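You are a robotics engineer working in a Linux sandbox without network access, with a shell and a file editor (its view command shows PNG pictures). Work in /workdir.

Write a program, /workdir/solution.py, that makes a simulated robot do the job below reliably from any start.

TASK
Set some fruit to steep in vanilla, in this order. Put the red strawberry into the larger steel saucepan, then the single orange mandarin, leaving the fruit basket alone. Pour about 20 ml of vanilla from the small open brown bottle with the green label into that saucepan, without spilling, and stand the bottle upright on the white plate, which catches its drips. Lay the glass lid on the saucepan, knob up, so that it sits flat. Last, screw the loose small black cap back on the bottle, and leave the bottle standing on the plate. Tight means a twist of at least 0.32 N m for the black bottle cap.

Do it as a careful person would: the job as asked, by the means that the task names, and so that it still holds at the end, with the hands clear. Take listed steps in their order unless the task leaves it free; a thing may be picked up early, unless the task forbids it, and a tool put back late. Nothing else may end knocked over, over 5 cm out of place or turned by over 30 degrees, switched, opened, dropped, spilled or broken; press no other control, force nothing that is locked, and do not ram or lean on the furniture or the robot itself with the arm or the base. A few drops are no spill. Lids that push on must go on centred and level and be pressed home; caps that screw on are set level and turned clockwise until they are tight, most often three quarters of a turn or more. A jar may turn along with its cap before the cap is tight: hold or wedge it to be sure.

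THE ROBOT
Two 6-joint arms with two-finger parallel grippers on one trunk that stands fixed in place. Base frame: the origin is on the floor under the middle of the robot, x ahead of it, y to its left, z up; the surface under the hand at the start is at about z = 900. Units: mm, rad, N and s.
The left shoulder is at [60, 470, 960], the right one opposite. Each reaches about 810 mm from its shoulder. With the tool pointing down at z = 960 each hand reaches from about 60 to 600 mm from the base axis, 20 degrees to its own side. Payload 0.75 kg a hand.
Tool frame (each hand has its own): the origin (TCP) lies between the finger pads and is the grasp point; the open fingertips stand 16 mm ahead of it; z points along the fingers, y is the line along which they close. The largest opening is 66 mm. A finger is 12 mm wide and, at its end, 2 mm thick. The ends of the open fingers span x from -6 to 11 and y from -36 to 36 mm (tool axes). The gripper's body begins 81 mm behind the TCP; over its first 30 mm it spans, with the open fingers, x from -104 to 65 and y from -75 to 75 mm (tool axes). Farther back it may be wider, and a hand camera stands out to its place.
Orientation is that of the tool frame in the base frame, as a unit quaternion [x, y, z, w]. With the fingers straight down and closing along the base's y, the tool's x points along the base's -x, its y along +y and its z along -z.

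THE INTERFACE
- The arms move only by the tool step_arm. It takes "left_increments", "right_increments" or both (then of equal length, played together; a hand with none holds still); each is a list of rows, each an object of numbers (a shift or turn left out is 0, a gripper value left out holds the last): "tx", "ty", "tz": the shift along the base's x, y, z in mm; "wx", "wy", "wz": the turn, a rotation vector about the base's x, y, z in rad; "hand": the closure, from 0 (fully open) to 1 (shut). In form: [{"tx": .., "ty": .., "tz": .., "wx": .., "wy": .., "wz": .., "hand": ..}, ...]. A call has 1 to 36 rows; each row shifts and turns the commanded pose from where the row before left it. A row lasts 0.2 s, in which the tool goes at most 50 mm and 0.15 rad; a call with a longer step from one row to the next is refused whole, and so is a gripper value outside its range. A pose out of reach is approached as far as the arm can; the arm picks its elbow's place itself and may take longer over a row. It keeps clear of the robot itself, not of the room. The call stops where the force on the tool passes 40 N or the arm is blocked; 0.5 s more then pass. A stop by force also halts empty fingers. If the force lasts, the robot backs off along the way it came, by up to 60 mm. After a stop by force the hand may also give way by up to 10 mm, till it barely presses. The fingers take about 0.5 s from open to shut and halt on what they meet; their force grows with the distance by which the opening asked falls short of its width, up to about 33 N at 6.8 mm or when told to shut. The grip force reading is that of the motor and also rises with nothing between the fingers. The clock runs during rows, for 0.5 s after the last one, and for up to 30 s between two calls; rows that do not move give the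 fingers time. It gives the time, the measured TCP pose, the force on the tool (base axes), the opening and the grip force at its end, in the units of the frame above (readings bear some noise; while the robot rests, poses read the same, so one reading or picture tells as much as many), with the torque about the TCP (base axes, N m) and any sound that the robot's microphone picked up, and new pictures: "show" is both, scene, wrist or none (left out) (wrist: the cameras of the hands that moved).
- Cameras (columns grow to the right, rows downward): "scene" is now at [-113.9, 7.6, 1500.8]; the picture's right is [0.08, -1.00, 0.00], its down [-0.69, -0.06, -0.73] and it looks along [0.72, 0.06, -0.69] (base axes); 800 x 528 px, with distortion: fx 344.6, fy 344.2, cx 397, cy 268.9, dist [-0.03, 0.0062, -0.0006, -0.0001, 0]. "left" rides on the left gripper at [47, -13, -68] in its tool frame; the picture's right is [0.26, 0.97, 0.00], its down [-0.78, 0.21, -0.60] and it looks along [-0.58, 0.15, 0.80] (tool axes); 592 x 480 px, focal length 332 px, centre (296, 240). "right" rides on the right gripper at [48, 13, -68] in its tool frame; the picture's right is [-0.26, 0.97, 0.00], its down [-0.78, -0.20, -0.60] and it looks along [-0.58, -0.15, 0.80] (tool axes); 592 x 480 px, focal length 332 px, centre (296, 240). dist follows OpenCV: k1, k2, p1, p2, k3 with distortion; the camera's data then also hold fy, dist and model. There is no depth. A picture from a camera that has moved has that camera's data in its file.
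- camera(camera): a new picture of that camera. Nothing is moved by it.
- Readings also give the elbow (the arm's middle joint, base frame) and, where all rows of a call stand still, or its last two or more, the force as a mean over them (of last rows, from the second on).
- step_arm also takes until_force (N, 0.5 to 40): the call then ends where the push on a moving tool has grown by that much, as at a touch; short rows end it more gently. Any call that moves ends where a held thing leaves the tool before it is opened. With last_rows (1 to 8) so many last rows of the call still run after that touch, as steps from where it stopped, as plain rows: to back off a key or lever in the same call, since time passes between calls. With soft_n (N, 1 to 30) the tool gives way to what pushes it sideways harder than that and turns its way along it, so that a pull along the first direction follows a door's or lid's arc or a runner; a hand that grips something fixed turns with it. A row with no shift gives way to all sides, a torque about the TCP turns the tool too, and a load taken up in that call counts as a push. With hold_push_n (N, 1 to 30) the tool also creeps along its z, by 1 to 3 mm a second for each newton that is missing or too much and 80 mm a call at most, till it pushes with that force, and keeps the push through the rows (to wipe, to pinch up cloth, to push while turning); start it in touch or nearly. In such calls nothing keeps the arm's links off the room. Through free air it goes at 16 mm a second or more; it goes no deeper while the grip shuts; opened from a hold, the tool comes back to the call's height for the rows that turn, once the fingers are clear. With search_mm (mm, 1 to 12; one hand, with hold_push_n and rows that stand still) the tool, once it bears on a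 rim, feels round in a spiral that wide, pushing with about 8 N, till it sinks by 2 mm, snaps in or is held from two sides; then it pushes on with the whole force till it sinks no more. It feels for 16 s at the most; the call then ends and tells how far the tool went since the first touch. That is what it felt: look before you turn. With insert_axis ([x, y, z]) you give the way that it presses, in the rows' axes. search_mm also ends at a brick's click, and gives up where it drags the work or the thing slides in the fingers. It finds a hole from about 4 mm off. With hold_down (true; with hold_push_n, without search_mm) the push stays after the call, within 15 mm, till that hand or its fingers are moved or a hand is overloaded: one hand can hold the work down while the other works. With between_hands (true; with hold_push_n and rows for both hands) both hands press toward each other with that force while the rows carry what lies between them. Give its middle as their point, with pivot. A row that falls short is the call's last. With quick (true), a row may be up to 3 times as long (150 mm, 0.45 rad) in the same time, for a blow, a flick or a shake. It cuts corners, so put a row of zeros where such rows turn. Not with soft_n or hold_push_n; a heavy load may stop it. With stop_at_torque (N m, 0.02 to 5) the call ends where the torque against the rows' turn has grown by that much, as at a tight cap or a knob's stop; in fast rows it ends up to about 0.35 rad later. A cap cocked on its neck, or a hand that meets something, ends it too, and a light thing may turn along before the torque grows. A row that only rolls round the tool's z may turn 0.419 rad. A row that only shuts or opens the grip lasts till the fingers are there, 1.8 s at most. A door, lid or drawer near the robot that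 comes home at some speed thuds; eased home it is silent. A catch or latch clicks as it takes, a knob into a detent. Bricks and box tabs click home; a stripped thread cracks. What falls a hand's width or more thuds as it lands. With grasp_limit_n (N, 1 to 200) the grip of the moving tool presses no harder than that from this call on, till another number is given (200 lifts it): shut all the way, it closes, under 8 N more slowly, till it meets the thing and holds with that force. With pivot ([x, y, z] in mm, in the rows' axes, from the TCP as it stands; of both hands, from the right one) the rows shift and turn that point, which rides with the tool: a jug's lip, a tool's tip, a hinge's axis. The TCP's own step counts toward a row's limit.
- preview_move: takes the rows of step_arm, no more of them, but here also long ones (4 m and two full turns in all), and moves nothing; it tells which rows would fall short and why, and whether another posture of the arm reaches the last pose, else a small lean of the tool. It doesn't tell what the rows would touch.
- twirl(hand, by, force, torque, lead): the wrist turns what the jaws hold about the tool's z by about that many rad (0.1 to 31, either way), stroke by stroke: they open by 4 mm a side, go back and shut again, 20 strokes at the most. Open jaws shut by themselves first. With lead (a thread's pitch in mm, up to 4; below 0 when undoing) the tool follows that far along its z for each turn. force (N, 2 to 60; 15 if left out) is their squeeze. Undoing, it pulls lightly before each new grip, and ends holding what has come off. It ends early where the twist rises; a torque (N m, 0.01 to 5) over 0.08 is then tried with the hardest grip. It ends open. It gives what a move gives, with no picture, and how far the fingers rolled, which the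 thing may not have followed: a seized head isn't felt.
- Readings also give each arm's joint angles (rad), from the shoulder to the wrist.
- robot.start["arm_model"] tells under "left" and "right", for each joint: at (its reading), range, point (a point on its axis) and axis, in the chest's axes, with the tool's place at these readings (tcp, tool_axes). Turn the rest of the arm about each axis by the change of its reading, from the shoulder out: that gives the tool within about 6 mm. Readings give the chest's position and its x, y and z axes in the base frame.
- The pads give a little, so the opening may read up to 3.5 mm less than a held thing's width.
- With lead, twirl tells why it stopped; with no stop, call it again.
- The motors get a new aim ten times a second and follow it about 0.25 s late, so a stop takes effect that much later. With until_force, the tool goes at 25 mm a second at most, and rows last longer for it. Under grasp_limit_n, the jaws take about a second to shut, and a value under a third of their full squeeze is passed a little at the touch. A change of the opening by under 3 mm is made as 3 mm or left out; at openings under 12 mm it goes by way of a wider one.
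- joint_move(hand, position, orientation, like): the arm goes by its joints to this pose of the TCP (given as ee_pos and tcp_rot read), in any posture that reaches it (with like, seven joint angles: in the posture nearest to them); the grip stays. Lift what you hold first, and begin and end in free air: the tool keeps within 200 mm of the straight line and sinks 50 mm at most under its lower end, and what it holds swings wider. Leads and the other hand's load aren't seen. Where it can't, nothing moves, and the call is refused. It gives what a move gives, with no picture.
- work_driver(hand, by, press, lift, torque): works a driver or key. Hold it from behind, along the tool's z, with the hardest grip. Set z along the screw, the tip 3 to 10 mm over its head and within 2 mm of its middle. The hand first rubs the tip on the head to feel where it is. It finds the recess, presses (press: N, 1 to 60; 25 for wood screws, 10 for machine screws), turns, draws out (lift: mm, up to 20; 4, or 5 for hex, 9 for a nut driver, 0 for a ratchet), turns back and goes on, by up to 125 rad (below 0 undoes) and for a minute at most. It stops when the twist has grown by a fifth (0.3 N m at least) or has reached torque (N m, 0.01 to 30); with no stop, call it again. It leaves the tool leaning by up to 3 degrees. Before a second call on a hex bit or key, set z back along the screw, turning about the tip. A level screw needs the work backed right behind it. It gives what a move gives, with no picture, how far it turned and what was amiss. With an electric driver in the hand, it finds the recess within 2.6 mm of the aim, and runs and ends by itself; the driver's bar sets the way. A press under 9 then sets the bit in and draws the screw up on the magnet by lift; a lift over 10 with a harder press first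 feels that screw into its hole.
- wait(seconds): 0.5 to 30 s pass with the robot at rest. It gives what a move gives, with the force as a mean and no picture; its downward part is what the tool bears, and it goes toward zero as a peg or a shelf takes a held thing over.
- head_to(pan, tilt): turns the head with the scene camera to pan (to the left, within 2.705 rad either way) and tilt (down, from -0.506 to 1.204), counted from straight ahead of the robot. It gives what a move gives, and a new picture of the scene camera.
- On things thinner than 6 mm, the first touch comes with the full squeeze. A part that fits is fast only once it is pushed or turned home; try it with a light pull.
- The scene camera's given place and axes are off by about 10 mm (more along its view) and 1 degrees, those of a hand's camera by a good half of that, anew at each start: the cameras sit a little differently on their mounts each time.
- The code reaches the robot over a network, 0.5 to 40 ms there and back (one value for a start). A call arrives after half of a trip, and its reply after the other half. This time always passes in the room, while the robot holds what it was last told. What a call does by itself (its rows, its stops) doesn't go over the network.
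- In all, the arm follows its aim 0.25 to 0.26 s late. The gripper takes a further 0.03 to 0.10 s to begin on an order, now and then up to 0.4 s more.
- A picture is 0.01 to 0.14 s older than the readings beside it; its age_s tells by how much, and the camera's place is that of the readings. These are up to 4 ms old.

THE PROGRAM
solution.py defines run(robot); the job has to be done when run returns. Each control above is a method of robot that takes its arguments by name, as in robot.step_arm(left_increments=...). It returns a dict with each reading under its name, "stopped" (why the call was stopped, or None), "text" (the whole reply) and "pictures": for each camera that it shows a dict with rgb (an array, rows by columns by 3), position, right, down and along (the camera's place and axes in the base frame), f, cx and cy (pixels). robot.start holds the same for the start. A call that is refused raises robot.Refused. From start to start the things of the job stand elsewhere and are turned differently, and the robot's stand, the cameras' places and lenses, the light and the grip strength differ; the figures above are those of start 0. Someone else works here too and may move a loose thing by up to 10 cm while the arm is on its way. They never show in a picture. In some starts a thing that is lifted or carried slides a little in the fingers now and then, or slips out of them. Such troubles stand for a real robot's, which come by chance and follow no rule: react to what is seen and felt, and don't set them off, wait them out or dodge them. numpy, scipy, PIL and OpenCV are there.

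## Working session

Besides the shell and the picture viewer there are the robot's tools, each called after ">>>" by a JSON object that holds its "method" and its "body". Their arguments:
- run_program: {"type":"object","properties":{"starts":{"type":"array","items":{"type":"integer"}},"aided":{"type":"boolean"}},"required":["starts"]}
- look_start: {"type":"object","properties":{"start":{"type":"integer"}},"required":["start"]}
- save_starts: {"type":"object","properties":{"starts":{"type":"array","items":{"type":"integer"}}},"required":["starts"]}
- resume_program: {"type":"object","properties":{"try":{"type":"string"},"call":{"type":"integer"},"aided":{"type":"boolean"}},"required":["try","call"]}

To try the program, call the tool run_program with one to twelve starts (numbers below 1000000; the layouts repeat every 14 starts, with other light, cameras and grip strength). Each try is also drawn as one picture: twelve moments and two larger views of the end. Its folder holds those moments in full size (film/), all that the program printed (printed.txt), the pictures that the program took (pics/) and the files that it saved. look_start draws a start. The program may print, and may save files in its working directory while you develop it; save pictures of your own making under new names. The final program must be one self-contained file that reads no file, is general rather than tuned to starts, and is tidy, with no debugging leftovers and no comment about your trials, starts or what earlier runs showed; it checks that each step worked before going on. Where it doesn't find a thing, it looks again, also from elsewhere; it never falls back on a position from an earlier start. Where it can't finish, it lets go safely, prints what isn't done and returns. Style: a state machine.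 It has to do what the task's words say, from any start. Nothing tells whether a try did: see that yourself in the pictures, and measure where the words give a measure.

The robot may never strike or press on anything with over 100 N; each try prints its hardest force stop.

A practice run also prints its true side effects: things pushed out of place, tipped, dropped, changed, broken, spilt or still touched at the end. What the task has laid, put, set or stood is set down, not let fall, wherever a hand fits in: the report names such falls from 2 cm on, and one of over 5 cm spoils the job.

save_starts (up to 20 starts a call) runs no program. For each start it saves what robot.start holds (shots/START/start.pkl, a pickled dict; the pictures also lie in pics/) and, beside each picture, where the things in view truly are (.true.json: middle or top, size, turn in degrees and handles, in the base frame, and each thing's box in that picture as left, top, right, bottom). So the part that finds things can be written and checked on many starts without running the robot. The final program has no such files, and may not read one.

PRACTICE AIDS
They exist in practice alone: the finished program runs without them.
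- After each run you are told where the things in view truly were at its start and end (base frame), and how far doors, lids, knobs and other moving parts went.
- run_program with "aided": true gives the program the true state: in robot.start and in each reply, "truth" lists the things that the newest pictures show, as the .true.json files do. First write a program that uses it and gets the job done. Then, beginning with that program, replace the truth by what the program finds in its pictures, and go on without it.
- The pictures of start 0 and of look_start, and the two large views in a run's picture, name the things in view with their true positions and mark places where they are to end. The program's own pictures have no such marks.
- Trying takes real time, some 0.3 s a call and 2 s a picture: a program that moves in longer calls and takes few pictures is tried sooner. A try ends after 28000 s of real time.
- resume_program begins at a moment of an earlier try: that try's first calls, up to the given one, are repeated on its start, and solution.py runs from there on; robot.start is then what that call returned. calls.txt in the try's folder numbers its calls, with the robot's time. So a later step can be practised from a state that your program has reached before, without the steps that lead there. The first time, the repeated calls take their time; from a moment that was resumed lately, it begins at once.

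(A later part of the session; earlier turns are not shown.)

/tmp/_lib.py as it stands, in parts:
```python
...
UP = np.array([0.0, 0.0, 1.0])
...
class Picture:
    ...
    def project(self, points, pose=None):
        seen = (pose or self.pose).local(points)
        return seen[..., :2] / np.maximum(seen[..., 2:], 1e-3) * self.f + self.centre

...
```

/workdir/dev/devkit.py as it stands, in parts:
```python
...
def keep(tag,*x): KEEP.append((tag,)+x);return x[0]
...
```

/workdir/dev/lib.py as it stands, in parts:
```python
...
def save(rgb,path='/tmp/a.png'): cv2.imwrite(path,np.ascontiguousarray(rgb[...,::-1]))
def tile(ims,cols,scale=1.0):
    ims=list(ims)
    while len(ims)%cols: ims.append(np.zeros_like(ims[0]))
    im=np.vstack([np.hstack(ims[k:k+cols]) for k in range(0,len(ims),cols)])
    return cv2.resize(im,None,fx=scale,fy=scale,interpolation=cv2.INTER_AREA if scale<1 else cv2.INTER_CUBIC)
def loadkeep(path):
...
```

```bash
cd /workdir/dev; cat parts/55_plans.py; cat devkit.py e14.py exp.sh lg.sh sub.py v.py
```

```text
# ----------------------------------------------------------------------------------------------
# Plans: how to stand at a thing, how to reach into the pan, how to pour, where to look from
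# ----------------------------------------------------------------------------------------------

class Grip:
    """How a thing is held: pinched at this height over its underside, this far ahead of the TCP.

    The fingers then stand at this width, and the thing may turn in them by about swivel.
    """

    def __init__(self, height, depth, width, force, precision, swivel, tilts, aside=3.0):
        self.height, self.pinch, self.width, self.force = height, np.array([aside, 0, depth]), width, force
        self.precision, self.swivel, self.tilts = precision, swivel, np.radians(tilts)

    def hold(self, tilt):
        """The thing's pose in the tool frame."""
        axes = tool_axes(0, tilt)
        return Pose(self.height * UP - axes @ self.pinch, axes).inverse()


GRIPS = {"strawberry": Grip(20, 11, 35, 5, 1.5, 0.0, (0, 12, 24, 36, 48), 5.0),
         "mandarin": Grip(24, 11, 60, 5, 1.4, 0.0, (0, 12, 24, 36, 48), 5.0),
         "bottle": Grip(56, 1, 47, 200, 1.8, 0.05, (70,)),
         "lid": Grip(KNOB_HEIGHT, 5, 39, 200, 1.4, 0.02, (0, 15, 30, 40, 48, 55, 60, 65, 70)),
         "cap": Grip(8.5, 10, 26, 12, 1.1, 0.02, (0, 4, 8), 0.5)}
STEADYING = Grip(61, 7, 47, 200, 1.8, 0.05, (75,)).hold(np.radians(75))
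TWISTING = Grip(8.5, 11, 26, 12, 1.1, 0.02, (0,), 0.0).hold(0)
STANDOFF, LIFT = 55.0, 22.0


def leaned_out(hand, pose, most=0.3):
    """The pose, with the hand leaning outward as far as the arm needs to reach it."""
    axis = np.cross(heading(bearing(hand, pose.p)), UP)
    for lean in np.arange(0, most + 0.01, 0.03):
        leaned = pose.turned(lean * axis, pose.p)
        if span(hand, leaned) < FULL_SPAN:
            break
    return leaned


class Stance:
    """A tool pose at a thing, with the pose drawn back from it and the one lifted over it."""

    def __init__(self, hand, place, yaw, held):
        self.hand, self.place, self.yaw, self.held, self.cost = hand, place, yaw, held, 0.0
        self.down = Pose(place, rot_z(yaw)) @ held.inverse()

    @property
    def back(self):
        return leaned_out(self.hand, self.down.shifted(-STANDOFF * self.down.R[:, 2]))

    @property
    def up(self):
        return leaned_out(self.hand, self.down.shifted(LIFT * UP))

    def at(self, place, held=None):
        return Stance(self.hand, place, self.yaw, held or self.held)


def forearm_roll(hand, pose):
    return inverse(hand, pose, slack=1.0)[3]


def plan_stance(room, hand, name, place, held, like=0.0, onward=None):
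    """The best heading from which to take or put a thing held in this way, or None.

    The forearm's roll stays near like, so that the thing keeps level on its way. The hand must
    also be able to shift the thing to the place onward.
    """
    hand_points, options, best = hand_skin(hand, MAX_OPENING), [], None
    for turn in np.linspace(-3, 3, 41):
        stance = Stance(hand, place, bearing(hand, place) + turn, held)
        strains = [strain(hand, stance.at(spot).down) for spot in (place, onward) if spot is not None]
        if None not in strains:
            stance.cost = sum(strains) + 0.1 * abs(turn) + 0.4 * abs(forearm_roll(hand, stance.down) - like)
            options.append(stance)
    for stance in sorted(options, key=lambda option: option.cost):
        if best is not None and stance.cost > best.cost:
            break
        back, points = stance.back, stance.down.place(hand_points)
        strains = strain(hand, back), strain(hand, stance.up)
        swept = np.vstack([points, back.place(hand_points), forearm_skin(hand, inverse(hand, stance.down))])
        space = min(room.above_ground(points[hand_points[:, 2] < -60]) + 3, room.clearance(swept, [name]))
        if None not in strains and space > 6 and room.above_ground(points) > 1:
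            stance.cost += 0.3 * max(strains) + 0.08 * max(20 - space, 0)
            best = stance if best is None or stance.cost < best.cost else best
    return best


def plan_grasp(room, hand, name, like=0.0):
    """The best stance from which to take a thing where it stands, or None."""
    best = None
    for tilt in GRIPS[name].tilts:
        if best is not None and best.cost < 1.5 * tilt:
            break
        stance = plan_stance(room, hand, name, room.places[name], GRIPS[name].hold(tilt), like)
        if stance is not None:
            stance.cost += 1.5 * tilt
            best = stance if best is None or stance.cost < best.cost else best
    return best


class Descent:
    """The tool poses that take a fruit down into the pan, and how far it still has to fall."""

    def __init__(self, poses, fall):
        self.poses, self.fall = poses, fall


def plan_descent(room, hand, name, centre, margin=2.5):
    """The lowest place in the pan to which the hand gets a fruit whose centre it holds like this."""
    pan, radius = room.places["pan"], KINDS[name].columns[0][0]
    yaw, rim = bearing(hand, pan), pan[2] + PAN_HEIGHT
    hand_points = hand_skin(hand, min(GRIPS[name].width + 12, MAX_OPENING))
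    hand_points = hand_points[hand_points[:, 2] > -130]
    spots = np.mgrid[-54:55:6, -42:43:14, 0:1].reshape(3, -1).T @ rot_z(yaw).T + at_height(pan, 0)
    spots = spots[flat_distance(spots, pan) < PAN_INSIDE - radius - 6]
    crowding = 0.1 * np.maximum(30 - flat_distance(spots, pan), 0)
    for other in FRUIT:
        if other != name and room.in_pan(room.places[other]):
            gap = flat_distance(spots, room.places[other]) - radius - KINDS[other].columns[0][0]
            crowding = 0.5 * np.maximum(-gap, 0)
    resting = pan[2] + PAN_FLOOR + GRIPS[name].height
    tilts, lowest, options = np.radians(np.arange(0, 68, 1.5)), [], []
    for tilt in tilts:
        offsets = (hand_points - centre) @ tool_axes(yaw, tilt).T
        gap = PAN_INSIDE - flat_distance(spots[:, None] + offsets, pan)
        needed = rim + np.sqrt(np.clip(margin**2 - np.maximum(gap, 0) ** 2, 0, None)) - offsets[:, 2]
        lowest.append(np.maximum(np.where(gap < margin, needed, 0).max(1), resting + 3))
        options += [(cost + tilt, len(lowest) - 1, index) for index, cost in enumerate(lowest[-1] + crowding)]

    def tool(level, index, z):
        axes = tool_axes(yaw, tilts[level])
        pose = Pose(at_height(spots[index], z) - axes @ centre, axes)
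        fits = span(hand, pose) < FULL_SPAN and z >= lowest[level][index]
        return pose if fits and strain(hand, pose) is not None else None

    for _, level, index in sorted(options):
        z, poses = lowest[level][index], []
        for height in np.linspace(z, max(rim + radius + 22, z + 10), 6):
            steeper = range(level, len(tilts) if poses else level + 1)
            poses.append(next(filter(None, (tool(k, index, height) for k in steeper)), None))
            if poses[-1] is None:
                break
        else:
            return Descent(poses[::-1], z - resting)
    return None


def bottle_tilt(tool, held):
    return angle_between(tool.R @ held.R[:, 2], UP)


def rolled(pose, angle):
    return Pose(pose.p, pose.R @ rot_z(angle))


class Pouring:
    """The tool pose over the pan with the bottle still upright, and the way that the wrist rolls."""

    def __init__(self, upright, way, last, cost):
        self.upright, self.way, self.last, self.cost = upright, way, last, cost

    def poses(self, first=0.0):
        return [rolled(self.upright, self.way * self.last * share) for share in np.linspace(first, 1, 6)]


def plan_pouring(room, hand, held, side):
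    """Where the hand stands, turned to this side, so that a roll of the wrist alone pours."""
    pan, best = room.places["pan"], None
    points = np.vstack([hand_skin(hand, GRIPS["bottle"].width), held.place(load_skin("bottle"))])
    mouth, yaw = held.place([0, 0, BOTTLE_HEIGHT]), bearing(hand, pan)
    fruit = [place for name, place in room.places.items() if name != "pan" and room.in_pan(place)]
    rolls = np.linspace(0, 2.0, 11)
    for tilt in np.radians([62, 70, 78]):
        for way in (-1, 1):
            tips = [bottle_tilt(Pose(R=tool_axes(0, tilt, way * roll)), held) for roll in rolls]
            pouring, last = np.interp(np.radians([86, 101]), tips, rolls)
            offsets = np.vstack([points @ tool_axes(0, tilt, way * roll).T for roll in np.linspace(0, last, 6)])
            for turn in side * np.array([0.28, 0.38, 0.5, 0.7, 0.9]):
                axes = tool_axes(yaw + turn, tilt, way * pouring)
                ahead = unit(at_height(axes @ held.R[:, 2], 0))
                for short, aside in ((0, 0), (20, 0), (20, 20), (20, -20), (0, 25), (0, -25), (38, 0)):
                    lip = pan - short * heading(yaw) + aside * heading(yaw + np.pi / 2)
                    landing = lip + 15 * ahead
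                    tcp = at_height(lip - axes @ mouth, 0)
                    cost = (0.02 * max(flat_distance(lip, pan), flat_distance(landing, pan))
                            + sum(0.01 * max(45 - flat_distance(landing, place), 0) for place in fruit))
                    if best is not None and cost > best.cost:
                        continue
                    swept = tcp + offsets @ rot_z(yaw + turn).T
                    over = flat_distance(swept, pan) < PAN_RIM + 15
                    tcp[2] = pan[2] + PAN_HEIGHT + 14 - swept[over, 2].min()
                    upright = Pose(tcp, tool_axes(yaw + turn, tilt))
                    strains = strain(hand, upright), strain(hand, rolled(upright, way * last))
                    if None in strains or abs(inverse(hand, upright)[5] + way * last) > 2.9:
                        continue
                    cost += max(strains) + 0.01 * (tcp[2] + (axes @ mouth)[2] - pan[2] - PAN_HEIGHT)
                    if best is None or cost < best.cost:
                        best = Pouring(upright, way, last, cost)
    return best


def vantage(hand, target, side=0.0):
    """A pose from which the hand's camera sees a place and a good way round it."""
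    yaw, distance = bearing(hand, target) + side, flat_distance(target, SHOULDER[hand])
    return leaned_out(hand, polar_pose(hand, yaw, np.clip(distance - 90, 220, 600), 1085, 0), 0.9)


def overhead(hand, target, short=45.0, side=0.0):
    """A pose with the hand rolled over, from which its camera looks steeply down on a place."""
    radius = min(flat_distance(target, SHOULDER[hand]) - short, 690)
    pose = polar_pose(hand, bearing(hand, target) + side, radius, 1165, 0.8, 2.9 * INWARD[hand])
    return leaned_out(hand, pose, 0.6)


def unblocked(eye, points, blockers):
    return cKDTree(unit(blockers - eye)).query(unit(points - eye), distance_upper_bound=0.1)[0] > 0.07


def over_pan_wall(pan, eye, points):
    """Which points of the pan's floor its wall does not hide."""
    at_rim = points + (eye - points) * (PAN_HEIGHT - PAN_FLOOR) / (eye[2] - pan[2] - PAN_FLOOR)
    return (flat_distance(points, pan) < PAN_INSIDE - 8) & (flat_distance(at_rim, pan) < PAN_INSIDE - 3)


def plan_watch(hand, pan, points, swept, blockers):
    """The pose from which the idle hand sees most of the points, clear of what the other one sweeps."""
    swept, own, best = cKDTree(swept), hand_skin(hand, MAX_OPENING), (0.0, None)
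    for short in (70, 100, 130, 170, 220):
        for side in (0, -0.1, 0.1, -0.2, 0.2):
            pose = overhead(hand, pan, short, side)
            if strain(hand, pose) is None or swept.query(pose.place(own), distance_upper_bound=60)[0].min() < 55:
                continue
            camera = pose @ NOMINAL_MOUNT[hand]
            seen = camera.local(points)
            shown = (np.all(np.abs(seen[:, :2]) < seen[:, 2:] * [0.85, 0.68], 1)
                     & ((points[:, 2] > pan[2] + PAN_HEIGHT) | over_pan_wall(pan, camera.p, points))
                     & unblocked(camera.p, points, np.vstack([blockers, pose.place(own[:2 * len(FINGER_SKIN)])])))
            merit = shown.mean() * np.cos(angle_between(camera.p - pan, UP))
            best = max(best, (merit, pose), key=lambda option: option[0])
    if best[1] is None:
        raise Trouble("there is no place from which to watch the pan")
    return best[1]


def with_thing(room, name, place):
    """The room as it would be with the thing at this place (None: gone)."""
    other = Room()
    other.places = {key: value for key, value in {**room.places, name: place}.items() if value is not None}
    return other


def plan_standing(room, hand, held, like):
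    """The stance that stands the bottle on the plate where it leaves room to take the cap."""
    plate, options = room.places["plate"], []
    spots = [spot for spot in room.free_spots("bottle") if room.on_plate(spot)]
    for spot in sorted(spots, key=lambda spot: flat_distance(spot, plate) / 4
                       - min(flat_distance(spot, room.places["cap"]), 100))[:6]:
        stance = plan_stance(room, hand, "bottle", spot, held, like)
        if stance is not None:
            grasps = [plan_grasp(with_thing(room, "bottle", spot), capper, "cap") for capper in HANDS]
            stance.cost += min([grasp.cost for grasp in grasps if grasp] + [4])
            options.append(stance)
    return min(options, key=lambda option: option.cost, default=None)


def capping_place(room, capper):
    """The bottle's pose on the plate, as near its middle and as upright as the capping arm allows."""
    plate = room.places["plate"] + PLATE_FLOOR * UP
    yaw = bearing(capper, plate)
    for offset, lean in [(offset, 0) for offset in (0, 13, 26, 38)] + [(38, lean) for lean in np.arange(0.03, 0.3, 0.03)]:
        spot = plate - offset * heading(yaw)
        bottle = Pose(spot).turned(lean * np.cross(UP, -heading(yaw)), spot - BOTTLE_RADIUS * heading(yaw))
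        if span(capper, bottle @ Pose([0, 0, BOTTLE_HEIGHT + 22], tool_axes(yaw, 0))) < FULL_SPAN - 5:
            return bottle, lean
    return None, np.inf
import pickle, os, time, traceback
np.set_printoptions(precision=1,suppress=True,linewidth=200)
TN={'pan':'saucepan','plate':'side plate','lid':'saucepan lid','strawberry':'strawberry','mandarin':'mandarin','bottle':'vanilla extract bottle','cap':'black bottle cap'}
LOG=[];G={}
def log(*a): LOG.append('[%d %.0f] '%(G['spy'].n,G['spy'].last.get('time',0))+' '.join(str(x) for x in a))
def say(*a): log(*a);print(LOG[-1])
class Spy:
    def __init__(s,robot): s.robot=robot;s.start=s.last=robot.start;s.Refused=robot.Refused;s.truth={};s.n=0;s.note(robot.start);s.notes=[];G['spy']=s;s.npic=0
    def note(s,r):
        for t in r.get('truth',[]) or []:
            o=s.truth.get(t['name'])
            if o and t['name'] in TN.values() and np.linalg.norm(np.array(o['centre'])-t['centre'])>3 and t['name'] not in [TN.get(a.load) for a in G['job'].arms.values()]: log('TRUTH moved',t['name'],o['centre'],t['centre'],t.get('tilt'),'tcp',[a.pose.p for a in G['job'].arms.values()])
            s.truth[t['name']]=t
    def __getattr__(s,name):
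        def f(**k):
            t0=time.time();r=getattr(s.robot,name)(**k);s.notes.append((name,time.time()-t0,r.get('time')));s.n+=1
            if 'time' in r: s.last=r
            s.note(r)
            if r.get('stopped'): log('STOP',r['stopped'][:95],'spans',[round(span(h,a.pose)) for h,a in G['job'].arms.items()])
            for l in r['text'].split('\n'):
                if 'sound' in l or 'heard' in l: say(l)
            if name=='twirl' or 'search_mm' in k: log(name,' | '.join(l for l in r['text'].split('\n') if not l.startswith(('left_','right_','chest','head','time'))))
            return r
        return f
KEEP=[]
def keep(tag,*x): KEEP.append((tag,)+x);return x[0]
def tr(name):
    t=G['spy'].truth.get(TN[name]);return t and (t['centre'],t.get('tilt'))
def err(a,b): e=a.step_to(b);return '%s %s'%(e[:3],np.degrees(e[3:]))
def rel(hand=None):
    spy=G['spy']
    if not spy.truth: return ''
    spy.camera(camera=hand or [a.hand for a in G['job'].arms.values() if a.load=='cap'][0]);c,b=spy.truth[TN['cap']],spy.truth[TN['bottle']]
    return 'cap-bottle %s tilts %s %s yaws %s %s b %s'%(np.array(c['centre'])-b['centre'],c.get('tilt'),b.get('tilt'),c['yaw'],b['yaw'],b['centre'])
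def note(tag,*a):
    if tag=='fit': log('    fit',a[0],a[1],a[2].p,'%.2f %.2f'%a[3:])
    elif tag=='sight':
        log('  sight',a[0],a[2],'truth',tr(a[0]),[getattr(p,'matches',0)*(1 if p.located else -1) for p in a[1]][:2])
        if len(a[1])==1: keep('sight',a[1][0],a[0],a[2],G['spy'].n)
    elif tag=='settled': log('  settled',a[0].hand,err(a[0].pose,a[1]),a[2])
    elif tag=='hold': log('  hold',a[0].load,'w%.1f'%a[0].opening,err(a[0].held,a[2]),'%.2f %.2f'%a[3:],a[1].located,tr(a[0].load));keep('hold',a[1],a[0].load,a[0].mount,a[2],G['spy'].n)
    elif tag=='took': log('  took',a[1],a[0].hand,'w%.1f'%a[0].opening,'tilt %.0f'%np.degrees(angle_between(a[2].down.R[:,2],-UP)),err(a[0].pose,a[2].down))
    elif tag=='lowered': log('  lowered',a[0].load,err(a[0].pose,a[1].down))
    elif tag=='descended': log('  descended fall %.0f'%a[1].fall,err(a[0].pose,a[1].poses[-1]))
    elif tag=='survey':
        for p in a[0]: keep('survey',p)
    elif tag=='glance':
        log('  glance',a[0],a[1],a[2],'%.2f'%a[3])
    elif tag=='align': log('  align',a[1],a[2].located,err(Pose(a[3]),a[4]),'%.2f %.2f'%a[5:],tr(a[1]));keep('fit',a[2],a[1],a[4],G['spy'].n)
    elif tag=='lid': log('  lid seen',a[1].p-a[2],np.degrees(rotvec(rot(np.cross(UP,a[1].R[:,2])))),'%.2f %.2f'%a[3:],tr('lid'));keep('fit',a[0],'lid',a[1],G['spy'].n)
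    elif tag=='mouth':
        log('  mouth',a[2].p,a[2].p-a[1].p,'%.2f %.2f'%a[3:],tr('bottle'))
        for p in a[0]: keep('fit',p,'mouth',a[2],G['spy'].n)
    elif tag=='dry': keep('dry',a[0],a[1],G['spy'].n)
    elif tag=='pouring': log('  pouring tilt %.1f %.1f V %.1f pending %.1f'%a[1:],tr('bottle'));keep('pour',a[0],a[2],G['spy'].last['time'],G['spy'].n)
    elif tag=='seating': log('  seating',a[0],rel())
    elif tag=='stroke': log('  stroke q5 %.2f w %.1f twist %.2f -> %.2f'%(a[0].joints[5],a[0].opening,a[1],a[0].twist),rel(a[0].hand),bool(a[2]))
    elif tag=='state':
        log('STATE',a[0]);save_state(G['job'],a[0])
        if a[0] in G['until'] or a[0]=='recover' and G.get('strict'): raise Halt
    elif tag=='trouble': log('TROUBLE',*a)
    elif tag=='keep': keep(*a,G['spy'].n)
    else: log(' ',tag,*a)
def pack(x):
    if isinstance(x,Picture): return {**x.__dict__,'grey':None,'tones':{},'pose':(x.pose.p,x.pose.R),'clear':np.packbits(x.clear)}
    return (x.p,x.R) if isinstance(x,Pose) else x
def dump():
    pickle.dump([tuple(pack(x) for x in k) for k in KEEP],open('keep.pkl','wb'))
    open('log.txt','w').write('\n'.join(LOG)+'\n')
def freeze(x):
    if isinstance(x,(Pose,Speckles,CounterMap,Room)): return ('@',type(x).__name__,freeze(x.__dict__))
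    return {k:freeze(v) for k,v in x.items()} if isinstance(x,dict) else x
def thaw(x):
    if isinstance(x,tuple) and len(x)==3 and isinstance(x[0],str) and x[0]=='@':
        c=globals()[x[1]];o=c.__new__(c);o.__dict__.update(thaw(x[2]));return o
    return {k:thaw(v) for k,v in x.items()} if isinstance(x,dict) else x
def save_state(job,state):
    if job.rig.map is None: return
    if not G.get('mapsaved'): G['mapsaved']=1;pickle.dump(freeze(job.rig.map),open('map.pkl','wb'))
    pickle.dump(freeze({'job':{k:v for k,v in job.__dict__.items() if k not in('rig','arms')},'readings':{k:v for k,v in job.rig.readings.items() if k not in('pictures','truth')},'arms':{h:{k:v for k,v in a.__dict__.items() if k!='rig'} for h,a in job.arms.items()}}),open('state_%d.pkl'%G['spy'].n,'wb'))
def load_state(job,run,n):
    d=thaw(pickle.load(open('/workdir/runs/%s/state_%d.pkl'%(run,n),'rb')));job.__dict__.update(d['job']);job.rig.map=thaw(pickle.load(open('/workdir/runs/%s/map.pkl'%run,'rb')))
    job.rig.readings={**d['readings'],**job.rig.readings};G['spy'].n=n
    for h,a in job.arms.items(): a.__dict__.update(d['arms'][h])
class Halt(Exception): pass
def states(job,until=(),hook=None):
    G['until'],G['hook']=until,hook
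    try: job.work()
    except Halt: log('END')
def run(robot):
    spy=Spy(robot);G['job']=job=Job(spy)
    try: body(job,spy)
    except Exception: say(traceback.format_exc()[-900:])
    finally:
        dump();print('sim %.0f s, real %.0f s'%(spy.last.get('time',0),sum(n[1] for n in spy.notes)))
def empty(job,spy):
    arm=job.holder('bottle');job.alone(arm.hand)
    way=G['way']
    spot=polar_pose(arm.hand,-0.1*INWARD[arm.hand],480,1060,0).p
    job.travel(arm,Pose(spot,tool_axes(bearing(arm.hand,spot)+0.35*job.side,np.radians(70))))
    job.tip(arm,way,85,40);arm.move(arm.joints+np.outer(np.linspace(0,0.8*way,8)[1:],ROLL));job.rig.call('wait',seconds=9);say('emptied',np.degrees(bottle_tilt(arm.pose,arm.held)))
def body(job,spy):
    G['strict']=1
    dose=job.dose
    def d(arm,watcher,way): G['way']=way;dose(arm,watcher,way)
    job.__class__.dose0=Job.dose
    def dose(self,arm,watcher,way): G['way']=way;self.dose0(arm,watcher,way)
    Job.dose=dose
    states(job,['stand_bottle'])
    if 'poured' in job.done: say('poured',job.poured);empty(job,spy)
#!/bin/bash
cd /workdir/dev; cat parts/[1-6]*.py devkit.py $1 > ../solution.py
#!/bin/bash
# lg.sh run [from-state]
grep -v '^\[[0-9 ]*\]     fit' /workdir/runs/$1/log.txt | sed -n "/STATE $2/,\$p" | cut -c1-${3:-170}
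def sub(p,*pairs):
    p='/workdir/dev/parts/'+p;s=open(p).read()
    for a,b in pairs:
        assert s.count(a)==1,(p,a,s.count(a));s=s.replace(a,b)
    open(p,'w').write(s)
def between(p,a,b,new):
    p='/workdir/dev/parts/'+p;s=open(p).read();assert s.count(a)==1,(a,s.count(a));i=s.index(a);j=s.index(b,i+1) if b else len(s)
    open(p,'w').write(s[:i]+new+s[j:])
from lib import *
import sys
def draw(p,outline,pose,im=None,col=(255,0,255),gamma=0.6):
    if im is None: im=(255*(p.rgb/255.)**gamma).astype(np.uint8)
    for n,pts,_,_ in outline(pose.local(p.pose.p)):
        for q in p.project(pose.place(pts)):
            if np.all(np.abs(q)<2000): cv2.circle(im,tuple(int(round(v)) for v in q),1,col,-1)
    return im
def show(k):
    p=k[1]
    if k[0]=='sight' and k[3] is not None: im=draw(p,KINDS[k[2]].outline,Pose(k[3]))
    elif k[0]=='fit': im=draw(p,mouth_outline if k[2]=='mouth' else KINDS[k[2]].outline,k[3])
    elif k[0]=='hold': p=copy.copy(p);p.pose=k[3];im=draw(p,KINDS[k[2]].outline,k[4])
    else: im=(255*(p.rgb/255.)**0.6).astype(np.uint8)
    im=cv2.resize(im,(592,480));cv2.putText(im,'%s %s'%(k[0],k[-1] if isinstance(k[-1],int) else ''),(5,20),0,0.7,(255,255,0),2);return im
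if __name__=='__main__':
    ims=[]
    for a in sys.argv[3:]:
        run,ns=a.split(':');K=loadkeep(glob.glob('/workdir/runs/%s*/keep.pkl'%run)[0])
        for n in ns.split(','):
            ims+=[show(k) for k in K if (k[0]==n if n.isalpha() else isinstance(k[-1],int) and k[-1]==int(n))][:(9 if n.isalpha() else 1)]
    save(tile(ims,int(sys.argv[1]),float(sys.argv[2])))
```

```bash
cd /workdir/dev; ./exp.sh e14.py; python -c "import ast;ast.parse(open('/workdir/solution.py').read())"
```

```text
(no output)
```

>>> {"method": "run_program", "body": {"starts": [3,31], "aided": true}}

```text
start 3: the program ran to its end; ended at 146 s after 92 calls; force stops 4, the hardest at 40 N; side effects: none; picture: runs/022_start3/film.png
truly, at the start (base frame, mm): strawberry middle [320.0, -243.0, 922.0], turned -131.0 degrees; saucepan middle [693.0, 30.0, 949.0], turned 0.0 degrees; mandarin middle [566.0, 181.0, 923.0], turned 89.0 degrees; vanilla extract bottle middle [500.0, -159.0, 962.0], turned 170.0 degrees; side plate middle [395.0, -10.0, 910.0], turned -90.0 degrees; saucepan lid middle [371.0, 237.0, 929.0], turned 81.0 degrees; silicone spatula middle [430.0, 500.0, 906.0], turned -90.0 degrees; ramekin middle [650.0, -410.0, 923.0], turned -90.0 degrees; hob power key middle [644.0, 505.0, 903.0], slid to -0.0 (shut 0.0, open 2.0); hob plus key middle [644.0, 542.0, 903.0], slid to -0.0 (shut 0.0, open 2.0); hob minus key middle [644.0, 570.0, 903.0], slid to -0.0 (shut 0.0, open 2.0)
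truly, at the end (base frame, mm): strawberry middle [657.0, 5.0, 927.0], turned -109.0 degrees; saucepan middle [693.0, 30.0, 949.0], turned 0.0 degrees; mandarin middle [566.0, 181.0, 923.0], turned 89.0 degrees; vanilla extract bottle middle [500.0, -159.0, 962.0], turned 170.0 degrees; side plate middle [395.0, -10.0, 910.0], turned -90.0 degrees; saucepan lid middle [371.0, 237.0, 929.0], turned 81.0 degrees; spoon middle [690.0, -135.0, 909.0], turned 2.0 degrees; teaspoon middle [680.0, -200.0, 907.0], turned -4.0 degrees; black bottle cap middle [395.0, -62.0, 914.0], turned -90.0 degrees; measuring cup middle [704.0, 253.0, 928.0], turned -125.0 degrees; dial middle [890.0, -150.0, 948.0], turned to 0.0 degrees (shut 0.0, open 355.0); kitchen timer middle [890.0, -150.0, 917.0], turned -90.0 degrees; lid middle [930.0, 200.0, 1031.0], turned -65.0 degrees; whisk middle [730.0, -290.0, 927.0], turned 3.0 degrees; double cream carton middle [930.0, 200.0, 966.0], turned -65.0 degrees; measuring jug middle [1000.0, 30.0, 972.0], turned -110.0 degrees
truly, parts that move: hob power key slides from 0 (shut) to 2 (open) mm: -0 at the start, -0 to -0 on the way, -0 at the end; hob plus key slides from 0 (shut) to 2 (open) mm: -0 at the start, -0 to -0 on the way, -0 at the end; hob minus key slides from 0 (shut) to 2 (open) mm: -0 at the start, -0 to -0 on the way, -0 at the end; back right ring key slides from 0 (shut) to 2 (open) mm: -0 at the start, -0 to -0 on the way, -0 at the end; top baking drawer slides from 0 (shut) to 380 (open) mm: 0 at the start, 0 to 0 on the way, 0 at the end; front right ring key slides from 0 (shut) to 2 (open) mm: -0 at the start, -0 to -0 on the way, -0 at the end; dial turns from 0 (shut) to 355 (open) degrees: 0 at the start, 0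 to 0 on the way, 0 at the end; back left ring key slides from 0 (shut) to 2 (open) mm: -0 at the start, -0 to -0 on the way, -0 at the end
lower_fruit: the left arm was stopped: stopped in row 5 (left hand): the force on the tool passed its limit at 40 N (the readings are from after the stop); the commanded pose is now the measured one
sim 146 s, real 198 s

start 31: the program ran to its end; ended at 309 s after 203 calls; force stops 5, the hardest at 40 N; side effects: vanilla bottle tipped; spilled 37 ml or g; spilled 9 ml, which were soaked up; vanilla bottle is still touched; something was spilt; picture: runs/022_start31/film.png
truly, at the start (base frame, mm): strawberry middle [320.0, -243.0, 922.0], turned -131.0 degrees; saucepan middle [693.0, 30.0, 949.0], turned 0.0 degrees; mandarin middle [566.0, 181.0, 923.0], turned 89.0 degrees; vanilla extract bottle middle [500.0, -159.0, 962.0], turned 170.0 degrees; side plate middle [395.0, -10.0, 910.0], turned -90.0 degrees; saucepan lid middle [371.0, 237.0, 929.0], turned 81.0 degrees; silicone spatula middle [430.0, 500.0, 906.0], turned -90.0 degrees; black bottle cap middle [395.0, -62.0, 914.0], turned -90.0 degrees
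truly, at the end (base frame, mm): strawberry middle [605.0, 92.0, 921.0], turned 107.0 degrees; saucepan middle [693.0, 30.0, 949.0], turned 0.0 degrees; mandarin middle [584.0, 28.0, 934.0], turned 141.0 degrees; vanilla extract bottle middle [547.0, -523.0, 1059.0], turned -49.0 degrees; side plate middle [395.0, -10.0, 910.0], turned -90.0 degrees; saucepan lid middle [371.0, 237.0, 929.0], turned 81.0 degrees; ramekin middle [650.0, -410.0, 923.0], turned -90.0 degrees; silicone spatula middle [430.0, 500.0, 906.0], turned -90.0 degrees; ramekin middle [780.0, -420.0, 923.0], turned -90.0 degrees; whisk middle [730.0, -290.0, 927.0], turned 3.0 degrees; teaspoon middle [680.0, -200.0, 907.0], turned -4.0 degrees; lid middle [960.0, -450.0, 944.0], turned -82.0 degrees; top baking drawer middle [495.0, 365.0, 756.0], slid to 0.0 (shut 0.0, open 380.0); cream cheese tub middle [960.0, -450.0, 923.0], turned -82.0 degrees
truly, parts that move: hob power key slides from 0 (shut) to 2 (open) mm: -0 at the start, -0 to -0 on the way, -0 at the end; hob plus key slides from 0 (shut) to 2 (open) mm: -0 at the start, -0 to -0 on the way, -0 at the end; hob minus key slides from 0 (shut) to 2 (open) mm: -0 at the start, -0 to -0 on the way, -0 at the end; top baking drawer slides from 0 (shut) to 380 (open) mm: 0 at the start, 0 to 0 on the way, 0 at the end; dial turns from 0 (shut) to 355 (open) degrees: 0 at the start, 0 to 0 on the way, 0 at the end; back right ring key slides from 0 (shut) to 2 (open) mm: -0 at the start, -0 to -0 on the way, -0 at the end; second baking drawer slides from 0 (shut) to 380 (open) mm: 0 at the start, 0 to 0 on the way, 0 at the end
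[198 281] poured 25.088406564319747
[203 309] emptied 121.55021699101202
sim 309 s, real 662 s
```

```bash
cd /workdir/dev; ./lg.sh 022_start3 lower_fruit 200 | tail -22; echo ------; ./lg.sh 022_start31 take_fruit 160 | grep -v settled
```

```text
[79 127] STATE lower_fruit
[81 130]   sight pan [608.9  25.4 900. ] truth ([693.0, 30.0, 949.0], 0) [791]
[84 133]   sight pan None truth ([693.0, 30.0, 949.0], 0) [0]
[86 135]   settled left [-1.  -0.1  1.3] [-0.3  0.3 -0. ] 2
[87 137]   descended fall 35 [ 1.9 -0.8 -2. ] [ 0.4 -0.1 -0. ]
[88 139] TRUTH moved strawberry [647.0, 13.0, 964.0] [657.0, 5.0, 927.0] 0 tcp [array([ 356.9, -427.6, 1165.6]), array([644.6,  13.9, 972.1])]
[89 141] STOP stopped in row 8 (left hand): the force on the tool passed its limit at 40 N (the readings are  spans [503, 594]
[90 143] STOP stopped in row 6 (left hand): the force on the tool passed its limit at 40 N (the readings are  spans [503, 599]
[91 144] STOP stopped in row 6 (left hand): the force on the tool passed its limit at 40 N (the readings are  spans [503, 598]
[92 146] STOP stopped in row 5 (left hand): the force on the tool passed its limit at 40 N (the readings are  spans [503, 598]
[92 146] TROUBLE lower_fruit the left arm was stopped: stopped in row 5 (left hand): the force on the tool passed its limit at 40 N (the readings are from after the stop); the commanded pose is now th
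[92 146] STATE recover
[92 146] END
------
[43 60] STATE take_fruit
[46 82]   sight strawberry [ 317.2 -248.   900. ] truth ([320.0, -243.0, 922.0], 0) [1766]
[49 85]   align strawberry True [ 0.2 -0.1  0. ] [0. 0. 0.] 0.86 1.00 ([320.0, -243.0, 922.0], 0)
[52 88]   align strawberry True [-0.2  0.1  0. ] [0. 0. 0.] 0.78 1.00 ([320.0, -243.0, 922.0], 0)
[55 94]   took strawberry right w35.6 tilt 24 [1.  0.2 1.1] [ 0.2 -0.3 -0.2]
[61 102]   lowered strawberry [-0.2 -0.5 -0.7] [-0.5  0.1 -0. ]
[64 105]   align strawberry True [-1.2  0.9  0. ] [0. 0. 0.] 0.88 1.00 ([408.0, 6.0, 928.0], 0)
[64 105] STATE take_fruit
[67 113]   sight strawberry [405.3   2.  906. ] truth ([408.0, 6.0, 928.0], 0) [930]
[70 115]   align strawberry True [ 1.3 -1.3  0. ] [0. 0. 0.] 0.75 1.00 ([408.0, 6.0, 928.0], 0)
[74 119]   align strawberry False [ 1.8 -1.7  0. ] [0. 0. 0.] 0.53 1.00 ([408.0, 6.0, 928.0], 0)
[76 125]   took strawberry left w31.2 tilt 24 [ 1.7  2.3 -0.1] [0.9 0.5 0.2]
[78 126] STATE lower_fruit
[80 129]   sight pan [608.6  25.3 900. ] truth ([693.0, 30.0, 949.0], 0) [760]
[83 132]   sight pan [609.9  26.5 900. ] truth ([693.0, 30.0, 949.0], 0) [0]
[84 135]   descended fall 35 [-1.3 -1.8 -1.5] [ 0.   0.4 -0.4]
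[85 137] TRUTH moved strawberry [650.0, 17.0, 960.0] [670.0, 32.0, 926.0] 58 tcp [array([ 358.4, -428. , 1165.7]), array([647.5,  14.7, 971.7])]
[86 139] STOP stopped in row 8 (left hand): the force on the tool passed its limit at 40 N (the readings are  spans [504, 595]
[87 140] STOP stopped in row 2 (left hand): the force on the tool passed its limit at 40 N (the readings are  spans [504, 598]
[89 142] STOP stopped in row 3 (left hand): the force on the tool passed its limit at 40 N (the readings are  spans [504, 596]
[92 152] STATE take_fruit
[94 158]   sight mandarin [563.9 175.9 900. ] truth ([566.0, 181.0, 923.0], 0) [1650]
[98 162]   align mandarin True [0.3 0.4 0. ] [0. 0. 0.] 1.15 1.00 ([566.0, 181.0, 923.0], 0)
[101 165]   align mandarin True [-0.6  0.   0. ] [0. 0. 0.] 1.08 0.92 ([566.0, 181.0, 923.0], 0)
[105 170]   took mandarin left w58.3 tilt 24 [ 0.8 -0.5  1. ] [-0.   0.  -0.7]
[107 172] STATE lower_fruit
[109 176]   sight pan [608.6  25.1 900. ] truth ([693.0, 30.0, 949.0], 0) [806]
[112 178]   sight pan [610.   24.7 900. ] truth ([693.0, 30.0, 949.0], 0) [92]
[118 185] STOP stopped in row 4 (left hand): the force on the tool passed its limit at 40 N (the readings are  spans [504, 600]
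[119 188]   descended fall 36 [-0.7 -0.2 -5.1] [ 0.5  0.5 -0.4]
[120 190] TRUTH moved mandarin [603.0, 35.0, 958.0] [600.0, 36.0, 928.0] 0 tcp [array([ 358.9, -428.9, 1165.1]), array([597.4,  35. , 979.7])]
[122 194] STOP stopped in row 6 (left hand): the force on the tool passed its limit at 40 N (the readings are  spans [504, 599]
[125 203] STATE take_bottle
[128 211]   sight bottle [ 498.  -162.7  900. ] truth ([500.0, -159.0, 962.0], 0) [1753]
[129 211]   pour options [(np.float64(3.8), 'right', -1, np.float64(-1.4)), (np.float64(3.6), 'right', 1, np.float64(1.4)), (np.float64(6.8), 'left', -1, np.flo
[131 216]   align bottle True [-0.4 -1.4 -0.4] [-0.   0.2 -0. ] 0.90 0.68 ([500.0, -159.0, 962.0], 0)
[134 219]   align bottle False [0.8 0.4 1.1] [ 0.2  0.  -0.2] 0.89 0.67 ([500.0, -159.0, 962.0], 0)
[137 222]   took bottle right w47.1 tilt 70 [-1.6 -1.2 -1.8] [-0.1  0.3  0.2]
[139 224]   hold bottle w47.1 [-0.8  0.   1.1] [ 0.  -0.4 -0. ] 0.74 0.63 False ([500.0, -160.0, 971.0], 2)
[139 224] STATE pour
[142 230]   sight pan [608.   25.2 900. ] truth ([693.0, 30.0, 949.0], 0) [2099]
[144 233]   hold bottle w46.9 [-0.1 -0.2  0.1] [ 0.1 -0.1 -0.2] 0.66 0.63 False ([546.0, 59.0, 1074.0], 8)
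[145 233]   sight pan [608.1  25.3 900. ] truth ([693.0, 30.0, 949.0], 0) [2301]
[151 242]   pouring tilt 75.0 75.1 V 0.2 pending 0.0 ([549.0, 58.0, 1064.0], 76)
[154 245]   pouring tilt 76.0 75.8 V 0.1 pending 0.0 ([549.0, 58.0, 1063.0], 76)
[157 247]   pouring tilt 77.0 77.2 V 0.2 pending 0.0 ([549.0, 58.0, 1063.0], 78)
[160 249]   pouring tilt 78.0 77.7 V 0.3 pending 0.0 ([549.0, 58.0, 1064.0], 78)
[163 251]   pouring tilt 79.0 79.1 V 0.3 pending 0.0 ([549.0, 58.0, 1064.0], 80)
[166 254]   pouring tilt 80.0 79.8 V 0.3 pending 0.0 ([549.0, 59.0, 1065.0], 80)
[169 256]   pouring tilt 81.0 81.0 V 0.1 pending 0.0 ([549.0, 59.0, 1064.0], 82)
[172 258]   pouring tilt 82.0 82.0 V 0.3 pending 0.0 ([549.0, 59.0, 1064.0], 83)
[175 260]   pouring tilt 83.0 83.1 V 0.2 pending 0.0 ([549.0, 59.0, 1063.0], 84)
[178 263]   pouring tilt 84.0 84.1 V 0.2 pending 0.0 ([549.0, 59.0, 1063.0], 85)
[181 265]   pouring tilt 85.0 85.1 V 0.1 pending 0.0 ([549.0, 59.0, 1062.0], 86)
[184 267]   pouring tilt 86.0 85.9 V 0.4 pending 0.0 ([549.0, 58.0, 1062.0], 87)
[187 270]   pouring tilt 87.0 86.9 V 1.7 pending 3.0 ([549.0, 59.0, 1063.0], 88)
[188 270] TRUTH moved mandarin [600.0, 36.0, 928.0] [595.0, 33.0, 929.0] 4 tcp [array([ 548. ,   54.1, 1062.3]), array([ 536.7,  220.6, 1156.6])]
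[189 272] TRUTH moved strawberry [670.0, 32.0, 926.0] [667.0, 30.0, 922.0] 97 tcp [array([ 548.4,   54.1, 1062.9]), array([ 536.7,  220.6, 1156.6])]
[189 272] TRUTH moved mandarin [595.0, 33.0, 929.0] [563.0, 27.0, 931.0] 3 tcp [array([ 548.4,   54.1, 1062.9]), array([ 536.7,  220.6, 1156.6])]
[190 272]   pouring tilt 88.0 87.8 V 15.2 pending 3.3 ([549.0, 59.0, 1063.0], 88)
[191 273] TRUTH moved strawberry [667.0, 29.0, 921.0] [654.0, 55.0, 927.0] 98 tcp [array([ 548.3,   54.1, 1062.6]), array([ 536.7,  220.6, 1156.6])]
[191 273] TRUTH moved mandarin [563.0, 26.0, 930.0] [568.0, 37.0, 929.0] 1 tcp [array([ 548.3,   54.1, 1062.6]), array([ 536.7,  220.6, 1156.6])]
[192 274] TRUTH moved strawberry [654.0, 55.0, 927.0] [645.0, 18.0, 922.0] 113 tcp [array([ 548.1,   54. , 1062. ]), array([ 536.7,  220.6, 1156.6])]
[192 274] TRUTH moved mandarin [568.0, 37.0, 929.0] [575.0, 52.0, 930.0] 1 tcp [array([ 548.1,   54. , 1062. ]), array([ 536.7,  220.6, 1156.6])]
[193 274]   pouring tilt 88.3 88.5 V 25.1 pending 1.9 ([549.0, 59.0, 1063.0], 89)
[194 276] TRUTH moved strawberry [646.0, 17.0, 922.0] [639.0, 58.0, 921.0] 96 tcp [array([ 548.1,   54. , 1062. ]), array([ 536.7,  220.6, 1156.6])]
[194 276] TRUTH moved mandarin [575.0, 52.0, 929.0] [568.0, 27.0, 928.0] 0 tcp [array([ 548.1,   54. , 1062. ]), array([ 536.7,  220.6, 1156.6])]
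[195 278] TRUTH moved strawberry [639.0, 58.0, 921.0] [621.0, 61.0, 921.0] 109 tcp [array([ 545.6,   55.2, 1064.7]), array([ 536.7,  220.6, 1156.6])]
[195 278] TRUTH moved mandarin [568.0, 27.0, 928.0] [565.0, 11.0, 930.0] 5 tcp [array([ 545.6,   55.2, 1064.7]), array([ 536.7,  220.6, 1156.6])]
[197 281] TRUTH moved strawberry [622.0, 61.0, 921.0] [619.0, 52.0, 921.0] 97 tcp [array([ 545.7,   55.3, 1066.1]), array([ 536.7,  220.6, 1156.6])]
[197 281] TRUTH moved mandarin [565.0, 12.0, 930.0] [582.0, 14.0, 931.0] 6 tcp [array([ 545.7,   55.3, 1066.1]), array([ 536.7,  220.6, 1156.6])]
[198 281] STATE stand_bottle
[198 281] END
[198 281] poured 25.088406564319747
[199 287] TRUTH moved strawberry [619.0, 52.0, 921.0] [615.0, 84.0, 921.0] 113 tcp [array([ 545.7,   53.9, 1072.5]), array([ 536.7,  220.6, 1156.6])]
[199 287] TRUTH moved mandarin [582.0, 14.0, 931.0] [583.0, 30.0, 935.0] 89 tcp [array([ 545.7,   53.9, 1072.5]), array([ 536.7,  220.6, 1156.6])]
[200 293] TRUTH moved strawberry [615.0, 84.0, 921.0] [622.0, 78.0, 921.0] 107 tcp [array([ 545.9,   54.1, 1071.6]), array([ 355.1,  426.1, 1165.6])]
[201 297] TRUTH moved strawberry [622.0, 78.0, 921.0] [600.0, 80.0, 921.0] 101 tcp [array([ 540.4, -521.6, 1065.8]), array([ 354. ,  426.6, 1165.3])]
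[202 299] TRUTH moved strawberry [600.0, 80.0, 921.0] [608.0, 78.0, 922.0] 115 tcp [array([ 539.6, -523.3, 1060. ]), array([ 353.4,  426.7, 1165.4])]
[202 299] TRUTH moved mandarin [584.0, 27.0, 935.0] [590.0, 38.0, 936.0] 88 tcp [array([ 539.6, -523.3, 1060. ]), array([ 353.4,  426.7, 1165.4])]
[203 309] TRUTH moved strawberry [608.0, 78.0, 922.0] [605.0, 92.0, 921.0] 106 tcp [array([ 540. , -523. , 1059.7]), array([ 353. ,  426.8, 1165.1])]
[203 309] TRUTH moved mandarin [590.0, 38.0, 936.0] [584.0, 28.0, 934.0] 94 tcp [array([ 540. , -523. , 1059.7]), array([ 353. ,  426.8, 1165.1])]
[203 309] emptied 121.55021699101202
```

```bash
cd /workdir/dev; ls ../runs; ls ../runs/022_start31 | head -30; cat lib.py; cat > /tmp/v1.py <<'E'
import sys;sys.path.insert(0,'/workdir/dev')
from lib import *
K=loadkeep('/workdir/runs/022_start31/keep.pkl')
ks=[k for k in K if k[0] in('dry','pour','after')]
print([(k[0],k[-1]) for k in ks])
sel=[ks[1]]+ks[-6:]
dry=ks[1][1];pan=ks[1][2]
c=dry.project(pan+50*UP).astype(int)
ims=[cv2.resize((255*(k[1].rgb/255.)**0.7).astype(np.uint8)[max(c[1]-110,0):c[1]+110,max(c[0]-110,0):c[0]+110],(400,400),interpolation=cv2.INTER_CUBIC) for k in sel]
ims.append(cv2.resize(ks[-3][1].rgb,(400,400)))
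save(tile(ims,4,1))
E
python /tmp/v1.py
```

```text
002_start0
003_start0
004_start0
005_start0
005_start1
005_start13
005_start2
005_start5
005_start6
005_start8
005_start9
006_start3
007_start3
008_start3
009_start3
010_start17
010_start3
010_start31
011_start20
011_start3
012_start0
012_start2
013_start0
013_start3
014_start0
014_start1
015_start0
015_start1
016_start1
017_start1
018_start1
019_start3
019_start31
020_start0
020_start1
020_start3
020_start31
021_start3
022_start3
022_start31
calls.txt
film
film.png
keep.pkl
log.txt
map.pkl
pics
printed.txt
solution.py
state_107.pkl
state_125.pkl
state_139.pkl
state_198.pkl
state_43.pkl
state_64.pkl
state_78.pkl
state_92.pkl
import glob,pickle,time,os
_src=''.join(open(f).read() for f in sorted(glob.glob('/workdir/dev/parts/*.py')))
open('/tmp/_lib.py','w').write(_src)
exec(compile(_src,'/tmp/_lib.py','exec'))
def note(*a): pass
np.set_printoptions(precision=2,suppress=True,linewidth=200)
def save(rgb,path='/tmp/a.png'): cv2.imwrite(path,np.ascontiguousarray(rgb[...,::-1]))
def tile(ims,cols,scale=1.0):
    ims=list(ims)
    while len(ims)%cols: ims.append(np.zeros_like(ims[0]))
    im=np.vstack([np.hstack(ims[k:k+cols]) for k in range(0,len(ims),cols)])
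    return cv2.resize(im,None,fx=scale,fy=scale,interpolation=cv2.INTER_AREA if scale<1 else cv2.INTER_CUBIC)
def loadkeep(path):
    out=[]
    for k in pickle.load(open(path,'rb')):
        row=[]
        for x in k:
            if isinstance(x,dict) and 'rgb' in x and 'pose' in x:
                p=Picture.__new__(Picture);p.__dict__.update(x);p.pose=Pose(*x['pose']);p.tones={};p.grey=cv2.cvtColor(p.rgb,cv2.COLOR_RGB2GRAY).astype(np.float32);p.clear=np.unpackbits(x['clear'])[:p.grey.size].reshape(p.grey.shape)>0;x=p
            elif isinstance(x,tuple) and len(x)==2 and getattr(x[1],'shape',0)==(3,3): x=Pose(*x)
            row.append(x)
        out.append(row)
    return out
TN={'pan':'saucepan','plate':'side plate','lid':'saucepan lid','strawberry':'strawberry','mandarin':'mandarin','bottle':'vanilla extract bottle','cap':'black bottle cap'}
def overlay(p,outline,pose,r,size=260,z=25,img=None,gamma=0.7):
    c=pose.place([0,0,z]);uv=p.project(c);k=size/2/(r*p.f/max(p.pose.local(c)[2],30))
    M=np.array([[k,0,size/2-k*uv[0]],[0,k,size/2-k*uv[1]]])
    im=cv2.warpAffine(p.rgb if img is None else img,M,(size,size),flags=cv2.INTER_CUBIC);im=(255*(im/255.)**gamma).astype(np.uint8)
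    for n,pts,_,_ in outline(pose.local(p.pose.p)):
        for q in p.project(pose.place(pts))*k+M[:,2]:
            if np.all(np.abs(q)<2000): cv2.circle(im,tuple(int(round(v)) for v in q),1,(255,0,255),-1)
    return im
def tonergb(p,n): return np.repeat(np.clip(tone(p,n)*100+60,0,255).astype(np.uint8)[...,None],3,2)
[('dry', 146), ('dry', 148), ('pour', 151), ('pour', 154), ('pour', 157), ('pour', 160), ('pour', 163), ('pour', 166), ('pour', 169), ('pour', 172), ('pour', 175), ('pour', 178), ('pour', 181), ('pour', 184), ('pour', 187), ('pour', 190), ('pour', 193), ('after', 196), ('after', 198)]
```

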